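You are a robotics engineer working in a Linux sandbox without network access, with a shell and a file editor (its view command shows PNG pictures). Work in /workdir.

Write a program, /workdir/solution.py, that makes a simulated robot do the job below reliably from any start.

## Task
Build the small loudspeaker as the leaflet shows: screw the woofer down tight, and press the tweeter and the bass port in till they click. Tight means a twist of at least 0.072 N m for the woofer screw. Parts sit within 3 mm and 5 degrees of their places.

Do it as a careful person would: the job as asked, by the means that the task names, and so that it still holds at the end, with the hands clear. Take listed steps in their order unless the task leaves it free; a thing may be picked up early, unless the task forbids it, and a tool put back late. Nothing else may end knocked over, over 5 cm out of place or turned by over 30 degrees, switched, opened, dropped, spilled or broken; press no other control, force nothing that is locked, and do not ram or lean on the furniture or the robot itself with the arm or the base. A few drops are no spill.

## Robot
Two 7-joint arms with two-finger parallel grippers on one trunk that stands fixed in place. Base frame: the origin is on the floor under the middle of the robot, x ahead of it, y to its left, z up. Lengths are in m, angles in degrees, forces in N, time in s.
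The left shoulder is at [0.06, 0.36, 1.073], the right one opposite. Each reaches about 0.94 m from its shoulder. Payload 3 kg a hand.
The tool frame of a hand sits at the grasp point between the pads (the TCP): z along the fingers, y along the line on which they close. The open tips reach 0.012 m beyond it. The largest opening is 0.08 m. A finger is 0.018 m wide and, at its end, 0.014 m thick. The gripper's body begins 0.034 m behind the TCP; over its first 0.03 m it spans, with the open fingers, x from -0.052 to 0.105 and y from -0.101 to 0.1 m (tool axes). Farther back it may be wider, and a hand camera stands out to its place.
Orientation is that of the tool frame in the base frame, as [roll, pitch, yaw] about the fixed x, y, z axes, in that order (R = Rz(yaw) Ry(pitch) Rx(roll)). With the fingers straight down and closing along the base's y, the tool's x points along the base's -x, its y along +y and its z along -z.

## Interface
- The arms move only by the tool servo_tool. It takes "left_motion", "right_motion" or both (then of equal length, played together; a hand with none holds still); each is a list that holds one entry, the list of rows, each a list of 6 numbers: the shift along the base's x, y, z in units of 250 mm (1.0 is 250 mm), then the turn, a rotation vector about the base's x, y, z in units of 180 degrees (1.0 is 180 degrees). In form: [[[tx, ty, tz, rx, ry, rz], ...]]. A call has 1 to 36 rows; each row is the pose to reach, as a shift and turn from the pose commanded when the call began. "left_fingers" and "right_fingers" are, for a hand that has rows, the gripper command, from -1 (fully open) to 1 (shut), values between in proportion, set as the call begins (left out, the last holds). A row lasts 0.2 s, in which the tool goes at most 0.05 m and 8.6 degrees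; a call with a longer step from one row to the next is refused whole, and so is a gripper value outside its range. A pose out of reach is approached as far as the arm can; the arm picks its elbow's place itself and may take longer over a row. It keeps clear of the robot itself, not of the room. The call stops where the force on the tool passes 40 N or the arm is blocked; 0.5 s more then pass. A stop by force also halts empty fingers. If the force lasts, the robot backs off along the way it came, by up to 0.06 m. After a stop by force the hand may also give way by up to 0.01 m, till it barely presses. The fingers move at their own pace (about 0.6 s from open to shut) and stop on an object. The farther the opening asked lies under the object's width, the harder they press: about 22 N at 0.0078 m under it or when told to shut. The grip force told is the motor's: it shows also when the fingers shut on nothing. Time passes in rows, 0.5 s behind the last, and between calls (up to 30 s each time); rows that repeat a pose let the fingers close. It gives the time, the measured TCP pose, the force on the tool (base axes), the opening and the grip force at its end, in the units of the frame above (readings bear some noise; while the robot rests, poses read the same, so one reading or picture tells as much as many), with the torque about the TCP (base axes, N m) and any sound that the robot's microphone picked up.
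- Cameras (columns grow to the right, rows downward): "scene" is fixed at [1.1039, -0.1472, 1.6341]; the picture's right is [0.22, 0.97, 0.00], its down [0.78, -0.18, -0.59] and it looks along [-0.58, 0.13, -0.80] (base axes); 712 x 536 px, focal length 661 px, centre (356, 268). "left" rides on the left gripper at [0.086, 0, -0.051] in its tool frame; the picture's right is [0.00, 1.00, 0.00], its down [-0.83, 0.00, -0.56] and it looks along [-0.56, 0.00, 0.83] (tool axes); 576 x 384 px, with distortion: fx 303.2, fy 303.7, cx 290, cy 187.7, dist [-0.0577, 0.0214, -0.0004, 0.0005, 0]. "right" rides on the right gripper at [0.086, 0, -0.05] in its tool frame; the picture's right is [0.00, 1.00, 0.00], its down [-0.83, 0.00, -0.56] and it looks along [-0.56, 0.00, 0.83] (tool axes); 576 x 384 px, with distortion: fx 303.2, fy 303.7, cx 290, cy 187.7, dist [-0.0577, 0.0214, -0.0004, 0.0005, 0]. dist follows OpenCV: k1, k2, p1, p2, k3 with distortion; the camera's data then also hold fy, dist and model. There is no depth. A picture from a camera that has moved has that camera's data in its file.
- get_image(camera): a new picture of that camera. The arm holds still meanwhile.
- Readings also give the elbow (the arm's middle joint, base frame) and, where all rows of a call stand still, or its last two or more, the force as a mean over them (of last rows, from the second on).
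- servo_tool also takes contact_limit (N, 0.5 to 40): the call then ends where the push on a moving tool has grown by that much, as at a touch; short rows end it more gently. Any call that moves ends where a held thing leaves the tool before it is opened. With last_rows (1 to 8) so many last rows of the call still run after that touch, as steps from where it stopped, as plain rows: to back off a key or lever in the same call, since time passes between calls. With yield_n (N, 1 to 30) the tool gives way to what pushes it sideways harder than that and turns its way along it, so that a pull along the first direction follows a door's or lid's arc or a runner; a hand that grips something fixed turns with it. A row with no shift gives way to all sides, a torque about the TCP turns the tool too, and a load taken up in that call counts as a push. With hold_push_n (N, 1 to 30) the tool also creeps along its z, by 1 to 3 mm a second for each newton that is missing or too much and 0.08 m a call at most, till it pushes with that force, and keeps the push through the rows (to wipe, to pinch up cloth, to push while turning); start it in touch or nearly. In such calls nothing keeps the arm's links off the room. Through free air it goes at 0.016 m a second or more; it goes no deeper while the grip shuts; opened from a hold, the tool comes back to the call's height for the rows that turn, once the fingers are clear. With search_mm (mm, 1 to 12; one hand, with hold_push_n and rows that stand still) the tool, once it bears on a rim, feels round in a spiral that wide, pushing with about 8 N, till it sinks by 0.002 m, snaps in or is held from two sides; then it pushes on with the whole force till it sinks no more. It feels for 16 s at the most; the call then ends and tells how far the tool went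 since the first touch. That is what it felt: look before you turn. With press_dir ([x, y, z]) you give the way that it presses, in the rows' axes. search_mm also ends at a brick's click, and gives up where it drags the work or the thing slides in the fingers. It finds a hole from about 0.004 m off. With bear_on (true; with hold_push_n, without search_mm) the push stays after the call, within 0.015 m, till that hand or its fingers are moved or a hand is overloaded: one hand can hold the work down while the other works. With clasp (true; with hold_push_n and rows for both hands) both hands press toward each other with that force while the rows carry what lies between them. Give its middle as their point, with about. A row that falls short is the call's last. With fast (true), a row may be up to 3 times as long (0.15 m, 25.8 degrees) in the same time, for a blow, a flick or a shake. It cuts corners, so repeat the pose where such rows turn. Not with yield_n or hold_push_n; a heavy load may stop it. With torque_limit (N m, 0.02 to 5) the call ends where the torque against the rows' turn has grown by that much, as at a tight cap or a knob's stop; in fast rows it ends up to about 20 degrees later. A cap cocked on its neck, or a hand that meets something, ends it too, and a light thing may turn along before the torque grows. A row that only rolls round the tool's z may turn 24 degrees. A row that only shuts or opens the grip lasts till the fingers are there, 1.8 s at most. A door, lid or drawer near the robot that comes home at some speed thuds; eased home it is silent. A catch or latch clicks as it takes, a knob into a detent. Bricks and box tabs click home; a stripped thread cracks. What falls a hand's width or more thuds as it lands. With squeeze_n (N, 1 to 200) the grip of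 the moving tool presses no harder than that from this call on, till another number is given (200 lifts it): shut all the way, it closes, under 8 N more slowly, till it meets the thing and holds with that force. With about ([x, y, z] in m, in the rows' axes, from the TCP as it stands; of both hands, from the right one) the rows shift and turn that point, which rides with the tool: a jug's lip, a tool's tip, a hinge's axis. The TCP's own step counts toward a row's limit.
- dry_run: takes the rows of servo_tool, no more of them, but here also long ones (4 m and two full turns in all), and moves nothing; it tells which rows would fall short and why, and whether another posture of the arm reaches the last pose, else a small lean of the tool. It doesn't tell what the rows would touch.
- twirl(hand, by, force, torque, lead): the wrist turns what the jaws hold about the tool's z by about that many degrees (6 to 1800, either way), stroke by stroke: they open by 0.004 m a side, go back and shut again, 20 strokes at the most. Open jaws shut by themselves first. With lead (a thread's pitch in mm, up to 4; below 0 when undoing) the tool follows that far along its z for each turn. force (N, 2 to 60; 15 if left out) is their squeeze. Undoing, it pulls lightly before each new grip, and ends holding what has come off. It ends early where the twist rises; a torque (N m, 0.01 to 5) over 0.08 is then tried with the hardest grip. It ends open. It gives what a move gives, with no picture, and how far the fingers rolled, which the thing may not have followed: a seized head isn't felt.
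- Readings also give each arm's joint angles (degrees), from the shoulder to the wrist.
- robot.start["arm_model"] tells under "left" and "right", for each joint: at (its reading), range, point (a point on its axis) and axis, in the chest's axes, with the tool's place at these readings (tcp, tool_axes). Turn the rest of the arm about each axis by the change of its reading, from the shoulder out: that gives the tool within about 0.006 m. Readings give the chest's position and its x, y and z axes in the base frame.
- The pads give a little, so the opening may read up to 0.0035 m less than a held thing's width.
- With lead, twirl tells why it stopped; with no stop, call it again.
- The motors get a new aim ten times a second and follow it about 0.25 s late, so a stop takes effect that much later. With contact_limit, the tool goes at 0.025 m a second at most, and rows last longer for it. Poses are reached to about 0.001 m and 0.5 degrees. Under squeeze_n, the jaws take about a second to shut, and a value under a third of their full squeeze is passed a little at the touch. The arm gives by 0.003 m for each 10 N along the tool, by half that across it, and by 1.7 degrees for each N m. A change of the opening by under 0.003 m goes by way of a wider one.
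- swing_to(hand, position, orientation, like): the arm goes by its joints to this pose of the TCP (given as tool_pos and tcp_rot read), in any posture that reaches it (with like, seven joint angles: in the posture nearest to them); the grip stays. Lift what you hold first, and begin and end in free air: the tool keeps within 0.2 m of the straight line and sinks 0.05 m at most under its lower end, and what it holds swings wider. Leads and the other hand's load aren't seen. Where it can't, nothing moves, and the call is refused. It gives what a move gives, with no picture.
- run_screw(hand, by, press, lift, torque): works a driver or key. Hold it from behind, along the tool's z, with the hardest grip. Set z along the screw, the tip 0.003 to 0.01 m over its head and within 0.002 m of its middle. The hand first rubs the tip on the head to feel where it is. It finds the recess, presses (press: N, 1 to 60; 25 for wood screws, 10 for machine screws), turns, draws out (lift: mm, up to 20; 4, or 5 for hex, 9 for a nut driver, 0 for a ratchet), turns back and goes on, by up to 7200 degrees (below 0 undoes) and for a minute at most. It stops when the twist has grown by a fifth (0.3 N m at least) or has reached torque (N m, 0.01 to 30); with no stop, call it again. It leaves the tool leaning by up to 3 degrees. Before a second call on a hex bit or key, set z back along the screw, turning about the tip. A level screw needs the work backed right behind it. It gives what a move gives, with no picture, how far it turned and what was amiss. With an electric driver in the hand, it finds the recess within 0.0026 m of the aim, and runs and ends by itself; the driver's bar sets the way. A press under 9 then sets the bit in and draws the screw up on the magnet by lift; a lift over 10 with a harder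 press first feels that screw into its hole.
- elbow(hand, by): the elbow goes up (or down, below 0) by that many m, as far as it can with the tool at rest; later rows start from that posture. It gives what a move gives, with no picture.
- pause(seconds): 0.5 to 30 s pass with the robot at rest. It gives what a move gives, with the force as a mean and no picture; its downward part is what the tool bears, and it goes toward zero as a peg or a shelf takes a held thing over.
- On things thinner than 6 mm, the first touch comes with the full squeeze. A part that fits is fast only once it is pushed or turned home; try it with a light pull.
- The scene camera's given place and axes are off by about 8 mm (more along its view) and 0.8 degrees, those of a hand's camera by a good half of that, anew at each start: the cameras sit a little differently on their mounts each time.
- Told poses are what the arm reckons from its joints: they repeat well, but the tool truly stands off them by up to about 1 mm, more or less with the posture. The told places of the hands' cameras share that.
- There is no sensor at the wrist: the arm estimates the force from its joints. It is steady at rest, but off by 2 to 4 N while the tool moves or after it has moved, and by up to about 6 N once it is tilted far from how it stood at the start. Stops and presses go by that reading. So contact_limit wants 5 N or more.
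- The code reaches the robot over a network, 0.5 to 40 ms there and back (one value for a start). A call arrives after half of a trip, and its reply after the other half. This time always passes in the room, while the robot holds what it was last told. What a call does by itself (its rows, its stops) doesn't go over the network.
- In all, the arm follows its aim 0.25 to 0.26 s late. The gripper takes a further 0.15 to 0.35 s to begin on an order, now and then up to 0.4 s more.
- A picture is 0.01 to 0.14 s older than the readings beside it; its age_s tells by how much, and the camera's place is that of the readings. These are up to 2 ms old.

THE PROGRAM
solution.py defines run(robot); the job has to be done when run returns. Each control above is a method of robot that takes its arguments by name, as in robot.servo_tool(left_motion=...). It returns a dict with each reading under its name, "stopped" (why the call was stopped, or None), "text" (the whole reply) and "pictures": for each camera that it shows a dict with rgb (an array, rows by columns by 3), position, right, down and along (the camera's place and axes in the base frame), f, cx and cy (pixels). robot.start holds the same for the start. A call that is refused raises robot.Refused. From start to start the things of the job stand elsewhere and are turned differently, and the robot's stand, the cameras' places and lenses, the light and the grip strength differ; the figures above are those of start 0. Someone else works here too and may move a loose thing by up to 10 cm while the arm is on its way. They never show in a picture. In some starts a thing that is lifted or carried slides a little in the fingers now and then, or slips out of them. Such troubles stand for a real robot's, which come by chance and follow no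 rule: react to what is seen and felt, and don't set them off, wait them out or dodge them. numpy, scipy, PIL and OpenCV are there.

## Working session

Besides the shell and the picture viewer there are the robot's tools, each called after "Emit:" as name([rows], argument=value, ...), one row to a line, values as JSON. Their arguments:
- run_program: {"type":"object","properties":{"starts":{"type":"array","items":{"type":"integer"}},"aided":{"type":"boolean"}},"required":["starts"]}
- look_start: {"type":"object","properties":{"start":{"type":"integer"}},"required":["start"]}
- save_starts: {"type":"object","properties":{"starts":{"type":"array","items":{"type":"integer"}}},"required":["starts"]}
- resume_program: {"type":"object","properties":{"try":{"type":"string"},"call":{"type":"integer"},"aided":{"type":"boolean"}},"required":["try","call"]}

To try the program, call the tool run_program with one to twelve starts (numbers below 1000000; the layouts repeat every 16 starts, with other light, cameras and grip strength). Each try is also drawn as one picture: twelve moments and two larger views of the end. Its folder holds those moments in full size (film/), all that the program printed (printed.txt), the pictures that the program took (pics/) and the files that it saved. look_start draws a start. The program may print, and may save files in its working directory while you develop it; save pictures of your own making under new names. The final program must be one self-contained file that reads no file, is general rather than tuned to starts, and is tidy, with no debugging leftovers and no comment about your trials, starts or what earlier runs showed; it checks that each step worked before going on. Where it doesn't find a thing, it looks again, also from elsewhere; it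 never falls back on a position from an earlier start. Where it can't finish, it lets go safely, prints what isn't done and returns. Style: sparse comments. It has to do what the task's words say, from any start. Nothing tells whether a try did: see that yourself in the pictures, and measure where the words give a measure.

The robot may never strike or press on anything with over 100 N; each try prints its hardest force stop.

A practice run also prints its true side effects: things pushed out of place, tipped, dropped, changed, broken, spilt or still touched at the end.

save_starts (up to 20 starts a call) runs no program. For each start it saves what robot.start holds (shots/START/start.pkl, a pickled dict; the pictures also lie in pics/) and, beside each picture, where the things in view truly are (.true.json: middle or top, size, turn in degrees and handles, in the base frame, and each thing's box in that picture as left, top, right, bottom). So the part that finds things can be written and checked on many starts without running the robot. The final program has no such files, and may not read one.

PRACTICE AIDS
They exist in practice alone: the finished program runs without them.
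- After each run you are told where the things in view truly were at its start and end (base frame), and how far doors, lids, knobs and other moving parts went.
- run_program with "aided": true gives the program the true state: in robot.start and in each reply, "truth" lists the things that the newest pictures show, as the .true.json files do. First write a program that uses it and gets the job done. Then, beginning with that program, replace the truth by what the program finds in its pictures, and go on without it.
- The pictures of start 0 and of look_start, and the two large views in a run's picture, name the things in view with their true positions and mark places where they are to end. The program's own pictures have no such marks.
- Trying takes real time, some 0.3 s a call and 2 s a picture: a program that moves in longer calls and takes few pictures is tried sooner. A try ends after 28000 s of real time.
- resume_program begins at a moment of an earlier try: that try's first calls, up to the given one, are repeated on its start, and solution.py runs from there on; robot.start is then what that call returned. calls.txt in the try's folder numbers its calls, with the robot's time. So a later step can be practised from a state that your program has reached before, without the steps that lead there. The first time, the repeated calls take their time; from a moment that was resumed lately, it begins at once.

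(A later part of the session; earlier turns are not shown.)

Emit:
run_program(starts=[400,401,402,403,404,405,406,407,408,409], aided=false)

```text
start 400: the program ran to its end; ended at 746 s after 410 calls; force stops 1, the hardest at 40 N; side effects: none; picture: runs/083_start400/film.png
truly, at the start (base frame, m): loudspeaker cabinet middle [0.555, -0.012, 0.78], turned 0.0 degrees; woofer middle [0.404, -0.02, 0.753], turned 114.0 degrees; woofer screw middle [0.566, -0.139, 0.74], turned 154.0 degrees; woofer screw middle [0.489, 0.136, 0.74], turned -74.0 degrees; woofer screw middle [0.629, 0.003, 0.74], turned 1.0 degrees; woofer screw middle [0.482, -0.067, 0.74], turned -170.0 degrees; tweeter middle [0.394, 0.14, 0.742], turned 108.0 degrees; bass port middle [0.421, 0.076, 0.762], turned 168.0 degrees; electric cross screwdriver middle [0.764, 0.071, 0.889], turned 26.0 degrees; cross screwdriver middle [0.756, -0.103, 0.745], turned 2.0 degrees; loudspeaker leaflet middle [0.674, 0.306, 0.863], turned 15.0 degrees; way bar (green end pushed in: it drives in; red: o middle [0.767, 0.066, 0.838], slid to 0.005 (shut -0.005, open 0.005); woofer screw block middle [0.715, -0.027, 0.742], turned 0.0 degrees; electric cross screwdriver shaft middle [0.764, 0.071, 0.785], turned to -0.0 degrees (shut 0.0, open 360.0); driver valve middle [0.899, -0.092, 0.786], turned -115.0 degrees; yellow screwdriver block middle [0.764, 0.071, 0.765], turned 26.0 degrees
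truly, at the end (base frame, m): loudspeaker cabinet middle [0.525, -0.012, 0.78], turned 1.0 degrees; woofer middle [0.525, -0.013, 0.819], turned -179.0 degrees; woofer screw middle [0.556, -0.043, 0.827], turned 107.0 degrees; woofer screw middle [0.494, 0.018, 0.827], turned 44.0 degrees; woofer screw middle [0.556, 0.019, 0.827], turned -35.0 degrees; woofer screw middle [0.494, -0.044, 0.827], turned 127.0 degrees; tweeter middle [0.524, 0.055, 0.827], turned -28.0 degrees; bass port middle [0.526, -0.079, 0.803], turned 138.0 degrees
truly, parts that move: way bar (green end pushed in: it drives in; red: o slides from -5 (shut) to 5 (open) mm: 5 at the start, 5 to 5 on the way, 5 at the end; electric cross screwdriver shaft turns from 0 (shut) to 360 (open) degrees: -0 at the start, -10358.6 to -0 on the way, -10358.6 at the end
Setback: the screw is not where it was seen.
Setback: the tweeter left the fingers.
The loudspeaker is built.

start 401: the program ran to its end; ended at 746 s after 408 calls; force stops 2, the hardest at 40 N; side effects: none; picture: runs/083_start401/film.png
truly, at the start (base frame, m): loudspeaker cabinet middle [0.555, -0.012, 0.78], turned 0.0 degrees; woofer middle [0.42, 0.03, 0.753], turned -175.0 degrees; woofer screw middle [0.341, -0.01, 0.74], turned -177.0 degrees; woofer screw middle [0.631, 0.127, 0.74], turned -6.0 degrees; woofer screw middle [0.843, -0.062, 0.74], turned 62.0 degrees; woofer screw middle [0.719, -0.137, 0.74], turned -67.0 degrees; tweeter middle [0.52, 0.165, 0.742], turned -166.0 degrees; bass port middle [0.384, -0.053, 0.762], turned -177.0 degrees; electric cross screwdriver middle [0.722, 0.127, 0.889], turned -9.0 degrees; loudspeaker leaflet middle [0.633, 0.342, 0.863], turned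 4.0 degrees; way bar (green end pushed in: it drives in; red: o middle [0.721, 0.123, 0.838], slid to 0.005 (shut -0.005, open 0.005); cross screwdriver middle [0.74, -0.1, 0.745], turned 0.0 degrees; electric cross screwdriver shaft middle [0.722, 0.128, 0.785], turned to -0.0 degrees (shut 0.0, open 360.0); woofer screw block middle [0.715, -0.027, 0.742], turned 0.0 degrees; yellow screwdriver block middle [0.722, 0.128, 0.765], turned -9.0 degrees; driver valve middle [0.899, -0.092, 0.786], turned -115.0 degrees
truly, at the end (base frame, m): loudspeaker cabinet middle [0.556, -0.012, 0.78], turned 0.0 degrees; woofer middle [0.556, -0.012, 0.819], turned 180.0 degrees; woofer screw middle [0.525, 0.019, 0.827], turned 93.0 degrees; woofer screw middle [0.525, -0.043, 0.827], turned -116.0 degrees; woofer screw middle [0.587, 0.019, 0.827], turned -158.0 degrees; woofer screw middle [0.587, -0.043, 0.827], turned -133.0 degrees; tweeter middle [0.556, 0.055, 0.827], turned 178.0 degrees; bass port middle [0.555, -0.079, 0.803], turned 92.0 degrees
truly, parts that move: way bar (green end pushed in: it drives in; red: o slides from -5 (shut) to 5 (open) mm: 5 at the start, 5 to 5 on the way, 5 at the end; electric cross screwdriver shaft turns from 0 (shut) to 360 (open) degrees: -0 at the start, -10309.4 to -0 on the way, -10309.4 at the end
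Setback: the port is not where it was seen.
The loudspeaker is built.

start 402: the program ran to its end; ended at 716 s after 383 calls; force stops 2, the hardest at 40 N; side effects: none; picture: runs/083_start402/film.png
truly, at the start (base frame, m): loudspeaker cabinet middle [0.555, -0.012, 0.78], turned 0.0 degrees; woofer middle [0.407, 0.024, 0.753], turned -15.0 degrees; woofer screw middle [0.602, -0.134, 0.74], turned -101.0 degrees; woofer screw middle [0.513, 0.121, 0.74], turned -165.0 degrees; woofer screw middle [0.64, 0.066, 0.74], turned 26.0 degrees; woofer screw middle [0.809, -0.039, 0.74], turned 111.0 degrees; tweeter middle [0.415, 0.197, 0.742], turned -67.0 degrees; bass port middle [0.458, -0.108, 0.762], turned -94.0 degrees; electric cross screwdriver middle [0.659, 0.146, 0.889], turned -7.0 degrees; loudspeaker leaflet middle [0.567, 0.363, 0.863], turned 4.0 degrees; way bar (green end pushed in: it drives in; red: o middle [0.658, 0.141, 0.838], slid to 0.005 (shut -0.005, open 0.005); electric cross screwdriver shaft middle [0.659, 0.147, 0.785], turned to -0.0 degrees (shut 0.0, open 360.0); yellow screwdriver block middle [0.659, 0.147, 0.765], turned -7.0 degrees; cross screwdriver middle [0.733, -0.095, 0.745], turned -6.0 degrees; woofer screw block middle [0.715, -0.027, 0.742], turned 0.0 degrees
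truly, at the end (base frame, m): loudspeaker cabinet middle [0.555, -0.013, 0.78], turned 0.0 degrees; woofer middle [0.555, -0.013, 0.819], turned 0.0 degrees; woofer screw middle [0.524, -0.043, 0.827], turned -148.0 degrees; woofer screw middle [0.524, 0.019, 0.827], turned 94.0 degrees; woofer screw middle [0.586, 0.018, 0.827], turned -22.0 degrees; woofer screw middle [0.586, -0.044, 0.827], turned 112.0 degrees; tweeter middle [0.555, 0.054, 0.827], turned -82.0 degrees; bass port middle [0.555, -0.08, 0.803], turned 43.0 degrees
truly, parts that move: way bar (green end pushed in: it drives in; red: o slides from -5 (shut) to 5 (open) mm: 5 at the start, 5 to 5 on the way, 5 at the end; electric cross screwdriver shaft turns from 0 (shut) to 360 (open) degrees: -0 at the start, -11205.8 to -0 on the way, -11205.8 at the end
The loudspeaker is built.

start 403: the program ran to its end; ended at 750 s after 397 calls; force stops 2, the hardest at 40 N; side effects: none; picture: runs/083_start403/film.png
truly, at the start (base frame, m): loudspeaker cabinet middle [0.527, -0.002, 0.78], turned 3.0 degrees; woofer middle [0.538, 0.168, 0.753], turned -91.0 degrees; woofer screw middle [0.365, -0.05, 0.74], turned 75.0 degrees; woofer screw middle [0.61, 0.133, 0.74], turned -167.0 degrees; woofer screw middle [0.607, -0.142, 0.74], turned 38.0 degrees; woofer screw middle [0.628, 0.029, 0.74], turned 100.0 degrees; tweeter middle [0.411, 0.141, 0.742], turned 161.0 degrees; bass port middle [0.389, -0.006, 0.762], turned 173.0 degrees; electric cross screwdriver middle [0.717, 0.112, 0.889], turned -17.0 degrees; loudspeaker leaflet middle [0.576, 0.328, 0.863], turned 2.0 degrees; way bar (green end pushed in: it drives in; red: o middle [0.715, 0.108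, 0.838], slid to 0.005 (shut -0.005, open 0.005); electric cross screwdriver shaft middle [0.717, 0.113, 0.785], turned to -0.0 degrees (shut 0.0, open 360.0); yellow screwdriver block middle [0.717, 0.113, 0.765], turned -17.0 degrees; woofer screw block middle [0.715, -0.027, 0.742], turned 0.0 degrees; power valve middle [0.899, 0.068, 0.804], turned -75.0 degrees
truly, at the end (base frame, m): loudspeaker cabinet middle [0.526, -0.003, 0.78], turned 3.0 degrees; woofer middle [0.526, -0.002, 0.819], turned -86.0 degrees; woofer screw middle [0.493, 0.027, 0.827], turned -108.0 degrees; woofer screw middle [0.555, 0.03, 0.827], turned -22.0 degrees; woofer screw middle [0.497, -0.035, 0.827], turned 171.0 degrees; woofer screw middle [0.559, -0.032, 0.827], turned -85.0 degrees; tweeter middle [0.522, 0.064, 0.827], turned -143.0 degrees; bass port middle [0.53, -0.069, 0.803], turned 117.0 degrees
truly, parts that move: way bar (green end pushed in: it drives in; red: o slides from -5 (shut) to 5 (open) mm: 5 at the start, 5 to 5 on the way, 5 at the end; electric cross screwdriver shaft turns from 0 (shut) to 360 (open) degrees: -0 at the start, -9889 to -0 on the way, -9889 at the end
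Setback: the woofer left the fingers.
Setback: the tweeter left the fingers.
The loudspeaker is built.

start 404: the program ran to its end; ended at 696 s after 377 calls; force stops 0; side effects: none; picture: runs/083_start404/film.png
truly, at the start (base frame, m): loudspeaker cabinet middle [0.555, -0.012, 0.78], turned 0.0 degrees; woofer middle [0.429, -0.017, 0.753], turned -84.0 degrees; woofer screw middle [0.596, 0.128, 0.74], turned 179.0 degrees; woofer screw middle [0.545, -0.137, 0.74], turned -87.0 degrees; woofer screw middle [0.811, -0.063, 0.74], turned 147.0 degrees; tweeter middle [0.374, -0.115, 0.742], turned -115.0 degrees; bass port middle [0.396, 0.127, 0.762], turned -122.0 degrees; electric cross screwdriver middle [0.741, 0.073, 0.889], turned 23.0 degrees; loudspeaker leaflet middle [0.621, 0.322, 0.863], turned 14.0 degrees; way bar (green end pushed in: it drives in; red: o middle [0.743, 0.069, 0.838], slid to 0.005 (shut -0.005, open 0.005); electric cross screwdriver shaft middle [0.741, 0.074, 0.785], turned to -0.0 degrees (shut 0.0, open 360.0); yellow screwdriver block middle [0.741, 0.074, 0.765], turned 23.0 degrees; cross screwdriver middle [0.74, -0.1, 0.745], turned 0.0 degrees; power valve middle [0.899, 0.068, 0.804], turned -75.0 degrees; woofer screw block middle [0.715, -0.027, 0.742], turned 0.0 degrees; power valve middle [0.899, -0.012, 0.804], turned -130.0 degrees
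truly, at the end (base frame, m): loudspeaker cabinet middle [0.553, -0.014, 0.78], turned 1.0 degrees; woofer middle [0.554, -0.014, 0.819], turned -88.0 degrees; woofer screw middle [0.522, 0.017, 0.827], turned 94.0 degrees; woofer screw middle [0.584, 0.018, 0.827], turned 58.0 degrees; woofer screw middle [0.523, -0.045, 0.827], turned -82.0 degrees; woofer screw middle [0.585, -0.044, 0.827], turned -161.0 degrees; tweeter middle [0.553, 0.053, 0.827], turned 170.0 degrees; bass port middle [0.554, -0.081, 0.803], turned -151.0 degrees
truly, parts that move: way bar (green end pushed in: it drives in; red: o slides from -5 (shut) to 5 (open) mm: 5 at the start, 5 to 5 on the way, 5 at the end; electric cross screwdriver shaft turns from 0 (shut) to 360 (open) degrees: -0 at the start, -9746.3 to -0 on the way, -9746.3 at the end
Setback: the woofer is not where it was seen.
The loudspeaker is built.

start 405: the program ran to its end; ended at 999 s after 635 calls; force stops 1, the hardest at 40 N; side effects: none; picture: runs/083_start405/film.png
truly, at the start (base frame, m): loudspeaker cabinet middle [0.555, 0.095, 0.78], turned 1.0 degrees; woofer middle [0.4, 0.014, 0.753], turned 36.0 degrees; woofer screw middle [0.789, 0.166, 0.74], turned 147.0 degrees; woofer screw middle [0.469, 0.103, 0.74], turned -138.0 degrees; woofer screw middle [0.664, 0.109, 0.74], turned 28.0 degrees; woofer screw middle [0.552, 0.251, 0.74], turned -162.0 degrees; tweeter middle [0.439, 0.205, 0.742], turned -2.0 degrees; bass port middle [0.418, 0.106, 0.762], turned -75.0 degrees; loudspeaker leaflet middle [0.577, 0.401, 0.863], turned 5.0 degrees; cross screwdriver middle [0.737, -0.004, 0.745], turned 6.0 degrees; electric cross screwdriver middle [0.689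, 0.186, 0.889], turned -16.0 degrees; way bar (green end pushed in: it drives in; red: o middle [0.688, 0.182, 0.838], slid to 0.005 (shut -0.005, open 0.005); woofer screw block middle [0.715, 0.073, 0.742], turned 0.0 degrees; electric cross screwdriver shaft middle [0.689, 0.187, 0.785], turned to -0.0 degrees (shut 0.0, open 360.0); yellow screwdriver block middle [0.69, 0.187, 0.765], turned -16.0 degrees; driver valve middle [0.899, 0.008, 0.786], turned -115.0 degrees
truly, at the end (base frame, m): loudspeaker cabinet middle [0.553, 0.094, 0.78], turned 0.0 degrees; woofer middle [0.552, 0.094, 0.819], turned 0.0 degrees; woofer screw middle [0.521, 0.063, 0.827], turned 68.0 degrees; woofer screw middle [0.584, 0.125, 0.827], turned 125.0 degrees; woofer screw middle [0.583, 0.063, 0.827], turned -45.0 degrees; woofer screw middle [0.522, 0.125, 0.827], turned -156.0 degrees; tweeter middle [0.553, 0.161, 0.827], turned 27.0 degrees; bass port middle [0.552, 0.027, 0.803], turned -135.0 degrees
truly, parts that move: way bar (green end pushed in: it drives in; red: o slides from -5 (shut) to 5 (open) mm: 5 at the start, 5 to 5 on the way, 5 at the end; electric cross screwdriver shaft turns from 0 (shut) to 360 (open) degrees: -0 at the start, -10737.8 to -0 on the way, -10737.8 at the end
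Setback: the woofer left the fingers.
Setback: the screw did not go in.
The loudspeaker is built.

start 406: the program ran to its end; ended at 597 s after 346 calls; force stops 2, the hardest at 40 N; side effects: none; picture: runs/083_start406/film.png
truly, at the start (base frame, m): loudspeaker cabinet middle [0.55, 0.071, 0.78], turned 6.0 degrees; woofer middle [0.406, 0.094, 0.753], turned -78.0 degrees; woofer screw middle [0.548, 0.261, 0.74], turned 129.0 degrees; woofer screw middle [0.683, -0.043, 0.74], turned 73.0 degrees; woofer screw middle [0.814, 0.095, 0.74], turned 36.0 degrees; woofer screw middle [0.597, -0.057, 0.74], turned 131.0 degrees; tweeter middle [0.419, 0.271, 0.742], turned -79.0 degrees; bass port middle [0.434, -0.014, 0.762], turned -56.0 degrees; loudspeaker leaflet middle [0.607, 0.432, 0.863], turned -1.0 degrees; electric cross screwdriver middle [0.726, 0.229, 0.889], turned 0.0 degrees; cross screwdriver middle [0.746, 0.01, 0.745], turned 1.0 degrees; way bar (green end pushed in: it drives in; red: o middle [0.726, 0.224, 0.838], slid to 0.005 (shut -0.005, open 0.005); woofer screw block middle [0.715, 0.073, 0.742], turned 0.0 degrees; electric cross screwdriver shaft middle [0.726, 0.229, 0.785], turned to -0.0 degrees (shut 0.0, open 360.0)
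truly, at the end (base frame, m): loudspeaker cabinet middle [0.55, 0.07, 0.78], turned 6.0 degrees; woofer middle [0.55, 0.07, 0.819], turned -84.0 degrees; woofer screw middle [0.578, 0.105, 0.827], turned 20.0 degrees; woofer screw middle [0.584, 0.043, 0.827], turned -25.0 degrees; woofer screw middle [0.523, 0.036, 0.827], turned -100.0 degrees; woofer screw middle [0.516, 0.098, 0.827], turned -126.0 degrees; tweeter middle [0.543, 0.137, 0.827], turned -72.0 degrees; bass port middle [0.557, 0.004, 0.803], turned -110.0 degrees
truly, parts that move: way bar (green end pushed in: it drives in; red: o slides from -5 (shut) to 5 (open) mm: 5 at the start, 5 to 5 on the way, 5 at the end; electric cross screwdriver shaft turns from 0 (shut) to 360 (open) degrees: -0 at the start, -10008.7 to -0 on the way, -10008.7 at the end
The loudspeaker is built.

start 407: the program ran to its end; ended at 701 s after 369 calls; force stops 2, the hardest at 40 N; side effects: none; picture: runs/083_start407/film.png
truly, at the start (base frame, m): loudspeaker cabinet middle [0.555, 0.038, 0.78], turned 0.0 degrees; woofer middle [0.426, 0.023, 0.753], turned -69.0 degrees; woofer screw middle [0.84, 0.074, 0.74], turned -51.0 degrees; woofer screw middle [0.485, -0.104, 0.74], turned 88.0 degrees; woofer screw middle [0.594, 0.17, 0.74], turned -57.0 degrees; woofer screw middle [0.597, -0.085, 0.74], turned -87.0 degrees; tweeter middle [0.43, 0.142, 0.742], turned 0.0 degrees; bass port middle [0.472, 0.228, 0.762], turned -21.0 degrees; loudspeaker leaflet middle [0.632, 0.391, 0.863], turned -4.0 degrees; electric cross screwdriver middle [0.72, 0.196, 0.889], turned 6.0 degrees; way bar (green end pushed in: it drives in; red: o middle [0.721, 0.191, 0.838],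 slid to 0.005 (shut -0.005, open 0.005); electric cross screwdriver shaft middle [0.72, 0.196, 0.785], turned to -0.0 degrees (shut 0.0, open 360.0); yellow screwdriver block middle [0.72, 0.197, 0.765], turned 6.0 degrees; cross screwdriver middle [0.731, -0.058, 0.745], turned -7.0 degrees; woofer screw block middle [0.715, 0.023, 0.742], turned 0.0 degrees; power valve middle [0.899, 0.118, 0.804], turned -75.0 degrees
truly, at the end (base frame, m): loudspeaker cabinet middle [0.555, 0.036, 0.78], turned 0.0 degrees; woofer middle [0.555, 0.037, 0.819], turned -90.0 degrees; woofer screw middle [0.585, 0.005, 0.827], turned -27.0 degrees; woofer screw middle [0.524, 0.068, 0.827], turned -154.0 degrees; woofer screw middle [0.586, 0.067, 0.827], turned 43.0 degrees; woofer screw middle [0.523, 0.006, 0.827], turned -41.0 degrees; tweeter middle [0.555, 0.103, 0.827], turned 56.0 degrees; bass port middle [0.554, -0.031, 0.803], turned -67.0 degrees
truly, parts that move: way bar (green end pushed in: it drives in; red: o slides from -5 (shut) to 5 (open) mm: 5 at the start, 5 to 5 on the way, 5 at the end; electric cross screwdriver shaft turns from 0 (shut) to 360 (open) degrees: -0 at the start, -10302.1 to -0 on the way, -10302.1 at the end
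The loudspeaker is built.

start 408: the program ran to its end; ended at 687 s after 371 calls; force stops 1, the hardest at 40 N; side effects: none; picture: runs/083_start408/film.png
truly, at the start (base frame, m): loudspeaker cabinet middle [0.559, -0.022, 0.78], turned -3.0 degrees; woofer middle [0.426, 0.009, 0.753], turned -14.0 degrees; woofer screw middle [0.651, -0.151, 0.74], turned 115.0 degrees; woofer screw middle [0.514, 0.113, 0.74], turned -147.0 degrees; woofer screw middle [0.642, 0.065, 0.74], turned 39.0 degrees; woofer screw middle [0.76, 0.016, 0.74], turned -2.0 degrees; tweeter middle [0.467, 0.127, 0.742], turned 103.0 degrees; bass port middle [0.454, -0.113, 0.762], turned 7.0 degrees; electric cross screwdriver middle [0.723, 0.137, 0.889], turned 8.0 degrees; way bar (green end pushed in: it drives in; red: o middle [0.723, 0.133, 0.838], slid to 0.005 (shut -0.005, open 0.005); loudspeaker leaflet middle [0.64, 0.356, 0.863], turned 14.0 degrees; electric cross screwdriver shaft middle [0.723, 0.138, 0.785], turned to -0.0 degrees (shut 0.0, open 360.0); yellow screwdriver block middle [0.722, 0.138, 0.765], turned 8.0 degrees; cross screwdriver middle [0.74, -0.099, 0.745], turned -1.0 degrees; woofer screw block middle [0.715, -0.027, 0.742], turned 0.0 degrees; power valve middle [0.899, 0.068, 0.804], turned -75.0 degrees
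truly, at the end (base frame, m): loudspeaker cabinet middle [0.555, -0.023, 0.78], turned -4.0 degrees; woofer middle [0.555, -0.023, 0.819], turned -3.0 degrees; woofer screw middle [0.584, -0.056, 0.827], turned -11.0 degrees; woofer screw middle [0.526, 0.01, 0.827], turned 53.0 degrees; woofer screw middle [0.522, -0.052, 0.827], turned 161.0 degrees; woofer screw middle [0.588, 0.006, 0.827], turned 26.0 degrees; tweeter middle [0.559, 0.044, 0.827], turned 114.0 degrees; bass port middle [0.551, -0.09, 0.803], turned 139.0 degrees
truly, parts that move: way bar (green end pushed in: it drives in; red: o slides from -5 (shut) to 5 (open) mm: 5 at the start, 5 to 5 on the way, 5 at the end; electric cross screwdriver shaft turns from 0 (shut) to 360 (open) degrees: -0 at the start, -10982.4 to -0 on the way, -10982.4 at the end
The loudspeaker is built.

start 409: the program ran to its end; ended at 705 s after 381 calls; force stops 2, the hardest at 40 N; side effects: none; picture: runs/083_start409/film.png
truly, at the start (base frame, m): loudspeaker cabinet middle [0.562, -0.002, 0.78], turned 3.0 degrees; woofer middle [0.404, 0.03, 0.753], turned -102.0 degrees; woofer screw middle [0.545, 0.124, 0.74], turned -96.0 degrees; woofer screw middle [0.839, 0.025, 0.74], turned -143.0 degrees; woofer screw middle [0.482, 0.031, 0.74], turned 15.0 degrees; woofer screw middle [0.659, 0.009, 0.74], turned 57.0 degrees; tweeter middle [0.534, 0.17, 0.742], turned -98.0 degrees; bass port middle [0.412, -0.126, 0.762], turned 63.0 degrees; loudspeaker leaflet middle [0.578, 0.358, 0.863], turned 6.0 degrees; electric cross screwdriver middle [0.707, 0.09, 0.889], turned 13.0 degrees; cross screwdriver middle [0.752, -0.105, 0.745], turned 1.0 degrees; way bar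 (green end pushed in: it drives in; red: o middle [0.708, 0.086, 0.838], slid to 0.005 (shut -0.005, open 0.005); woofer screw block middle [0.715, -0.027, 0.742], turned 0.0 degrees; electric cross screwdriver shaft middle [0.707, 0.091, 0.785], turned to -0.0 degrees (shut 0.0, open 360.0); yellow screwdriver block middle [0.707, 0.092, 0.765], turned 13.0 degrees; driver valve middle [0.899, -0.092, 0.786], turned -115.0 degrees
truly, at the end (base frame, m): loudspeaker cabinet middle [0.561, -0.002, 0.78], turned 3.0 degrees; woofer middle [0.561, -0.002, 0.819], turned -87.0 degrees; woofer screw middle [0.528, 0.027, 0.827], turned 33.0 degrees; woofer screw middle [0.531, -0.035, 0.827], turned 166.0 degrees; woofer screw middle [0.593, -0.032, 0.827], turned 20.0 degrees; woofer screw middle [0.59, 0.03, 0.827], turned 96.0 degrees; tweeter middle [0.558, 0.065, 0.827], turned -96.0 degrees; bass port middle [0.564, -0.069, 0.803], turned -9.0 degrees
truly, parts that move: way bar (green end pushed in: it drives in; red: o slides from -5 (shut) to 5 (open) mm: 5 at the start, 5 to 5 on the way, 5 at the end; electric cross screwdriver shaft turns from 0 (shut) to 360 (open) degrees: -0 at the start, -10075.2 to -0 on the way, -10075.2 at the end
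The loudspeaker is built.
```

```bash
cd /workdir; ls runs/083_start400 runs/083_start400/film; python3 - <<'E'
from PIL import Image
import glob
ims=[]
for s in range(400,410):
    f=sorted(glob.glob(f'runs/083_start{s}/film/*'))
    ims.append(Image.open(f[-1]).convert('RGB'))
    print(f[-1], ims[-1].size)
w,h=480,360
M=Image.new('RGB',(w*4,h*3))
for i,im in enumerate(ims): M.paste(im.resize((w,h)),((i%4)*w,(i//4)*h))
M.save('/tmp/ends_083.png')
E
grep -n "#" solution.py | head -40; grep -n -A22 "def leave_edge" solution.py; cat runs/083_start40*/printed.txt
```

```text
runs/083_start400:
calls.txt
film
film.png
pics
printed.txt
solution.py

runs/083_start400/film:
00_0s.png
01_26s.png
02_64s.png
03_111s.png
04_143s.png
05_180s.png
06_250s.png
07_312s.png
08_387s.png
09_488s.png
10_611s.png
11_746s.png
runs/083_start400/film/11_746s.png (640, 400)
runs/083_start401/film/11_746s.png (640, 400)
runs/083_start402/film/11_716s.png (640, 400)
runs/083_start403/film/11_750s.png (640, 400)
runs/083_start404/film/11_696s.png (640, 400)
runs/083_start405/film/11_999s.png (640, 400)
runs/083_start406/film/11_597s.png (640, 400)
runs/083_start407/film/11_701s.png (640, 400)
runs/083_start408/film/11_687s.png (640, 400)
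runs/083_start409/film/11_705s.png (640, 400)
24:# ---------------------------------------------------------------- shapes
198:# ---------------------------------------------------------------- kinematics
200:# Balls round the forearm: how far to the side of the wrist and back from it, and their radius (mm).
249:# ---------------------------------------------------------------- planning
285:# For only shifting a fallen part, at whatever angle; its width is then not known.
292:# A last resort, since a screw that is gripped askew shifts in the fingers.
326:        # A head that lies level with the groove across the pads may stick in it.
336:        # A screw can be turned in the fingers later, most easily if it points away from the camera.
431:# ---------------------------------------------------------------- what things look like
433:# Brightness and warmth (red less blue); metal may show as anything.
556:# ---------------------------------------------------------------- fitting models to pictures
806:# ---------------------------------------------------------------- searching the table
919:    # A fallen thing may lean on another; a screw on the table would then rather be fitted to its shadow.
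1000:# ---------------------------------------------------------------- the map of the table
1197:# ---------------------------------------------------------------- the arms
1416:# ---------------------------------------------------------------- moving and looking round
1418:# Where a camera stands beside the cabinet, and the hand's yaw and pitch there.
1573:# ---------------------------------------------------------------- handling
1705:            # With the fingers ajar, a push down strips a screw's head off the pad.
1723:            # A screw shows best with the dark woofer behind it, the port worst.
1732:        # From lower down, the port's black foot would not show against its hole.
1754:        # A picture tells least about the distance along the line of sight.
1829:        # Closing the fingers has turned it square to them.
1891:                # Once the driving has begun, the cabinet is not moved so far that it would have to go back.
1932:# ---------------------------------------------------------------- the job
1934:TIGHT = 0.072  # N m
1935:WRIST_GIVE = 1.7  # degrees for each N m
2024:            # Stood upright on the table, it can be taken properly.
2077:        # The driver is planned for a little nearer to this hand than it will be.
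1678:    def leave_edge(self, arm):
1679-        """Brings a part that stood near the table's edge some way inward, if there is room, before it is lifted."""
1680-        moves = grid(span(90, 15), span(90, 15), (8, 25, 45)) * MM
1681-        margins = (centre(arm.load)[:2] - self.bench.corners[0] + np.vstack([[0, 0], moves[:, :2]])).min(1)
1682-        gains = np.minimum(margins[1:], 0.08) - margins[0] - 0.25 * length(moves)
1683-        things, balls = self.obstacles(arm), arm.balls()
1684-        for move in moves[np.argsort(-gains)[:(gains > 0.016).sum()]]:
1685-            corners = shifted(arm.pose, np.array([move * UP, move]))
1686-            way = between(*corners, 5 * MM)
1687-            gaps = clearance(posed(balls, np.vstack([corners[0], way])), things)
1688-            if gaps.min() >= min(gaps[0], 2.5 * SAFE) and np.isfinite(arm.strain(way, things)).all():
1689-                return arm.move(*corners, step=0.015)
1690-
1691-    def take(self, thing, grip=None):
1692-        grip = grip or grip_for(thing)
1693-        arm = self.grasp(thing, grip, lambda: self.ways_to_take(thing, count=6, grip=grip))
1694-        self.bench.things.remove(thing)
1695-        if thing.kind != 'screw' and grip.width:
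1696-            arm.see_gripped(arm.view(), self.bench.others())
1697-        if thing.kind in PARTS and grip.width:
1698-            self.leave_edge(arm)
1699-        return arm
1700-
Setback: the screw is not where it was seen.
Setback: the tweeter left the fingers.
The loudspeaker is built.
Setback: the port is not where it was seen.
The loudspeaker is built.
The loudspeaker is built.
Setback: the woofer left the fingers.
Setback: the tweeter left the fingers.
The loudspeaker is built.
Setback: the woofer is not where it was seen.
The loudspeaker is built.
Setback: the woofer left the fingers.
Setback: the screw did not go in.
The loudspeaker is built.
The loudspeaker is built.
The loudspeaker is built.
The loudspeaker is built.
The loudspeaker is built.
```

View /workdir/runs/083_start405/film.png

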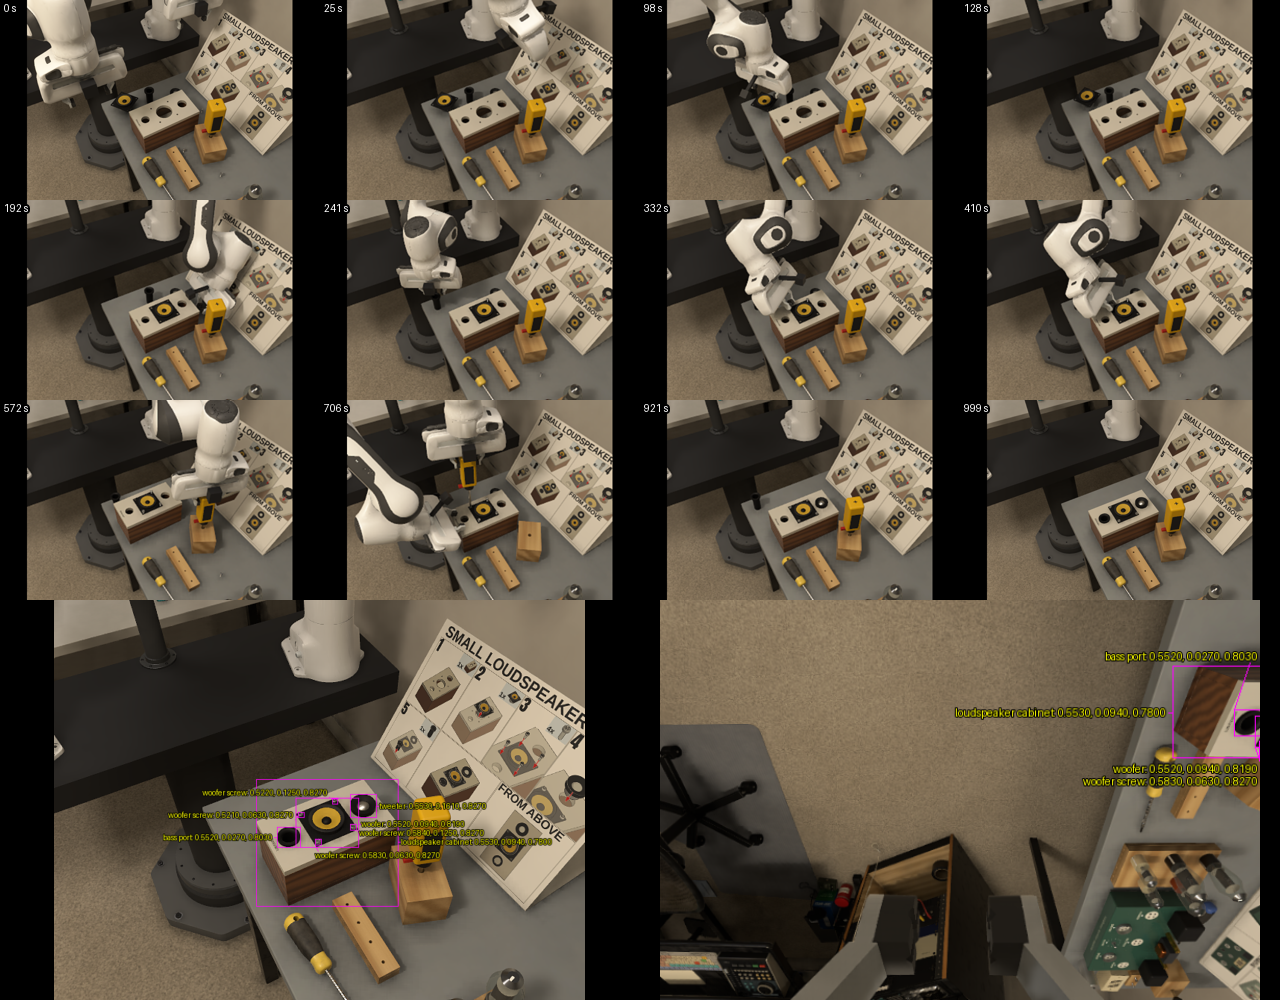

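View /tmp/ends_083.png

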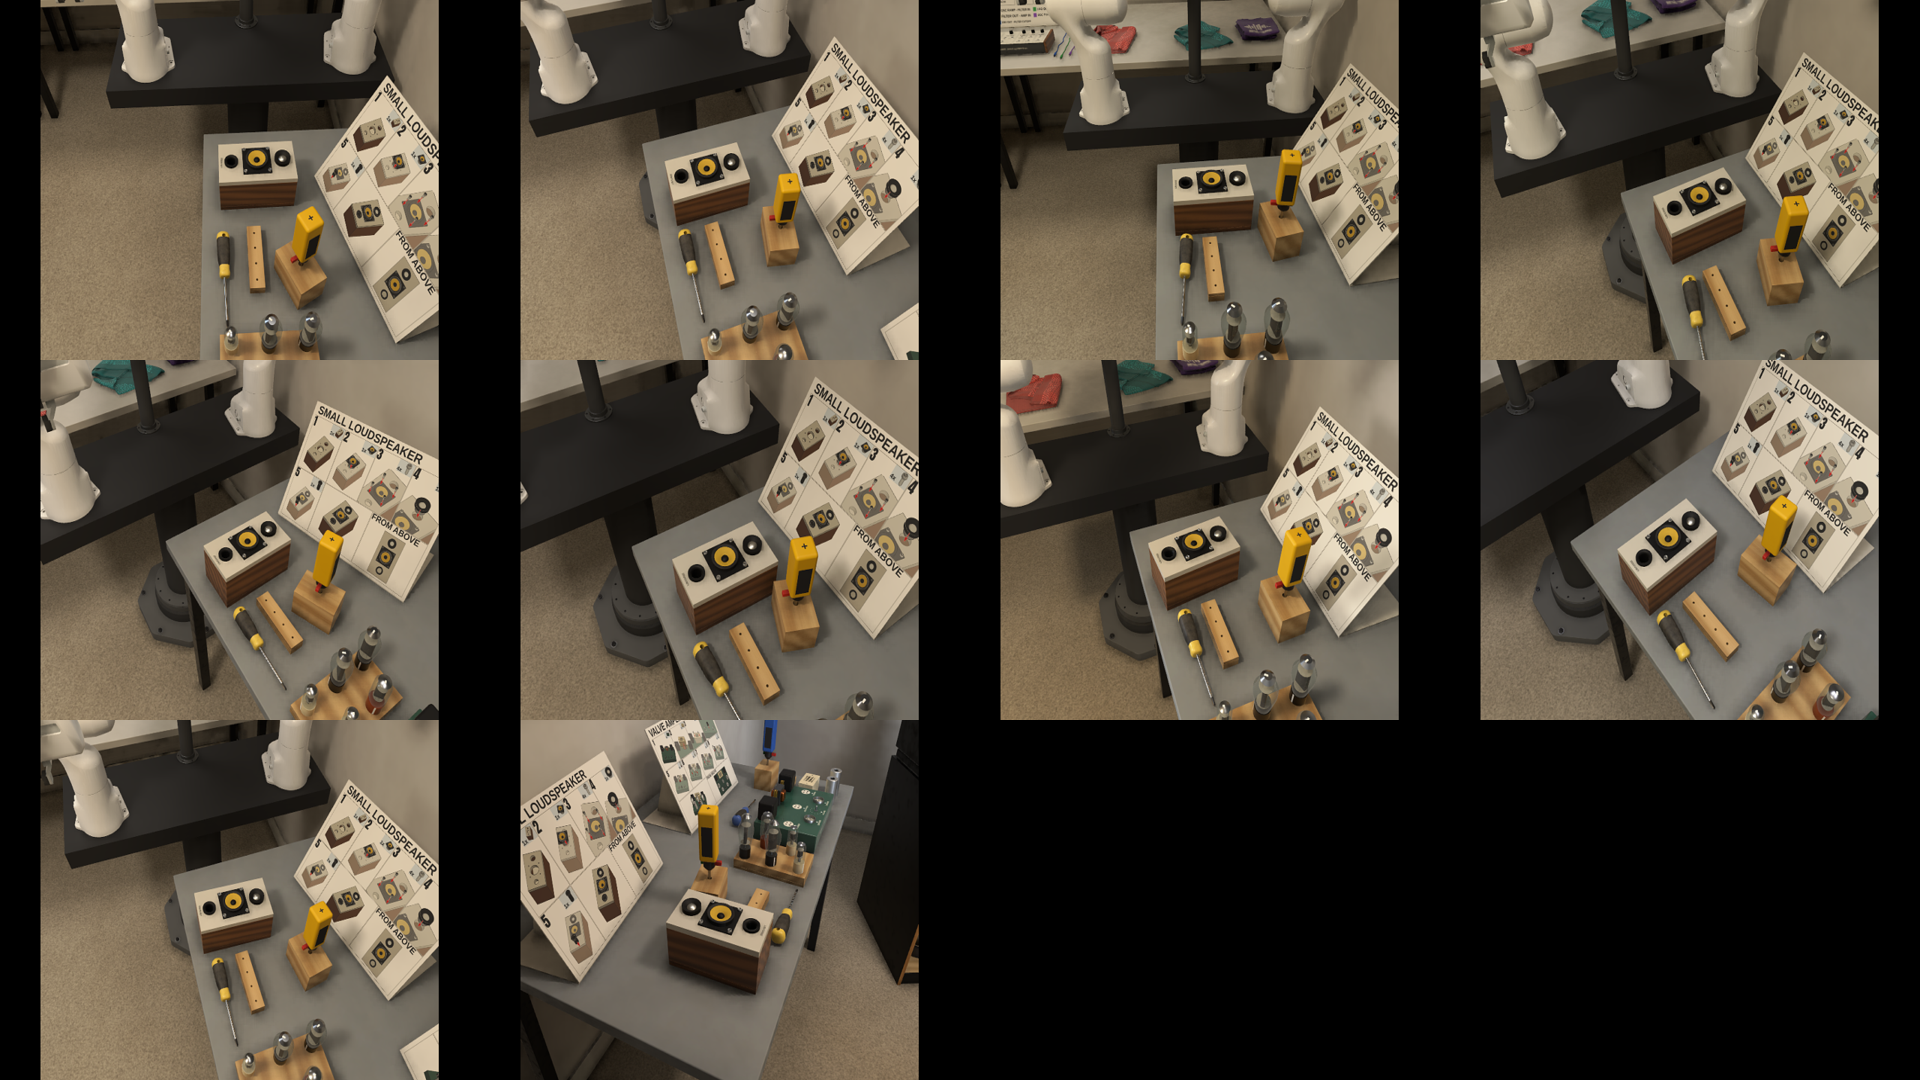

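```bash
cd /workdir; cmp solution.py runs/083_start409/solution.py && echo "same file as was run"; grep -n -A48 "def run_down" solution.py
```

```text
same file as was run
2093:    def run_down(self, arm, head):
2094-        """Leans the driver on a screw, which starts it, and follows till it stalls.
2095-
2096-        Tells whether the screw is down, and whether it has twisted the wrist as only a tight one can."""
2097-        arm.sink(head + UP * 2 * MM)
2098-        arm.feel(-UP * 10 * MM, limit=6)
2099-        deep = min(head[2] - arm.load.p[2] + 3.2 * MM, 5.7 * MM)
2100-        stops, yaws, loaded, down = [], [], False, False
2101-        for _ in range(16):
2102-            if self.helper:
2103-                self.helper.bear_on(16)
2104-            feed = np.outer(np.arange(1, 31), -UP) * (0.09 if loaded else 0.11) * MM
2105-            loaded = not arm.servo([shifted(arm.pose, by) for by in feed], contact_limit=10 if loaded else 16)
2106-            sunk = head[2] - arm.load.p[2]
2107-            if sunk > 0.013:
2108-                return False, False
2109-            yaws.append(arm.pose[3])
2110-            tight = (yaws - np.minimum.accumulate(yaws)).max() > WRIST_GIVE * 3 * TIGHT
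2111-            if not loaded:
2112-                stops.append(sunk)
2113-                down = len(stops) > 1 and min(stops[-2:]) > deep and sunk - stops[-2] < 0.7 * MM
2114-                if down and tight or len(stops) > 3 and sunk - stops[-4] < 0.7 * MM:
2115-                    break
2116-        return down, tight
2117-
2118-    def drive(self, arm, seat):
2119-        cabinet, head = self.bench.one('cabinet'), seat.at(seat.proud + 20)
2120-        yaw = self.way_to_place(arm, cabinet, [head], range(0, 360, 15))[1]
2121-        for _ in range(3):
2122-            self.aim(arm, cabinet, head, yaw)
2123-            down, tight = self.run_down(arm, cabinet.world(head))
2124-            arm.rise(0.028)
2125-            if down and tight:
2126-                break
2127-        if not down:
2128-            self.bench.filled.discard(seat)
2129-            raise Trouble('the driver did not take the screw')
2130-        if not tight:
2131-            self.notes.append('a screw is down but was not felt to be tight')
2132-        self.bench.fast.add(seat)
2133-        self.checked = False
2134-
2135-    def drive_screws(self, seats):
2136-        """The free hand holds the cabinet down meanwhile, since the driver would spin it round on a tight screw."""
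2137-        arm, cabinet = self.fetch('driver'), self.bench.one('cabinet')
2138-        if arm.held.R[2, 2] > -0.96:
2139-            return self.stow_driver()
2140-        self.homes.setdefault('cabinet', replace(cabinet))
2141-        try:
```

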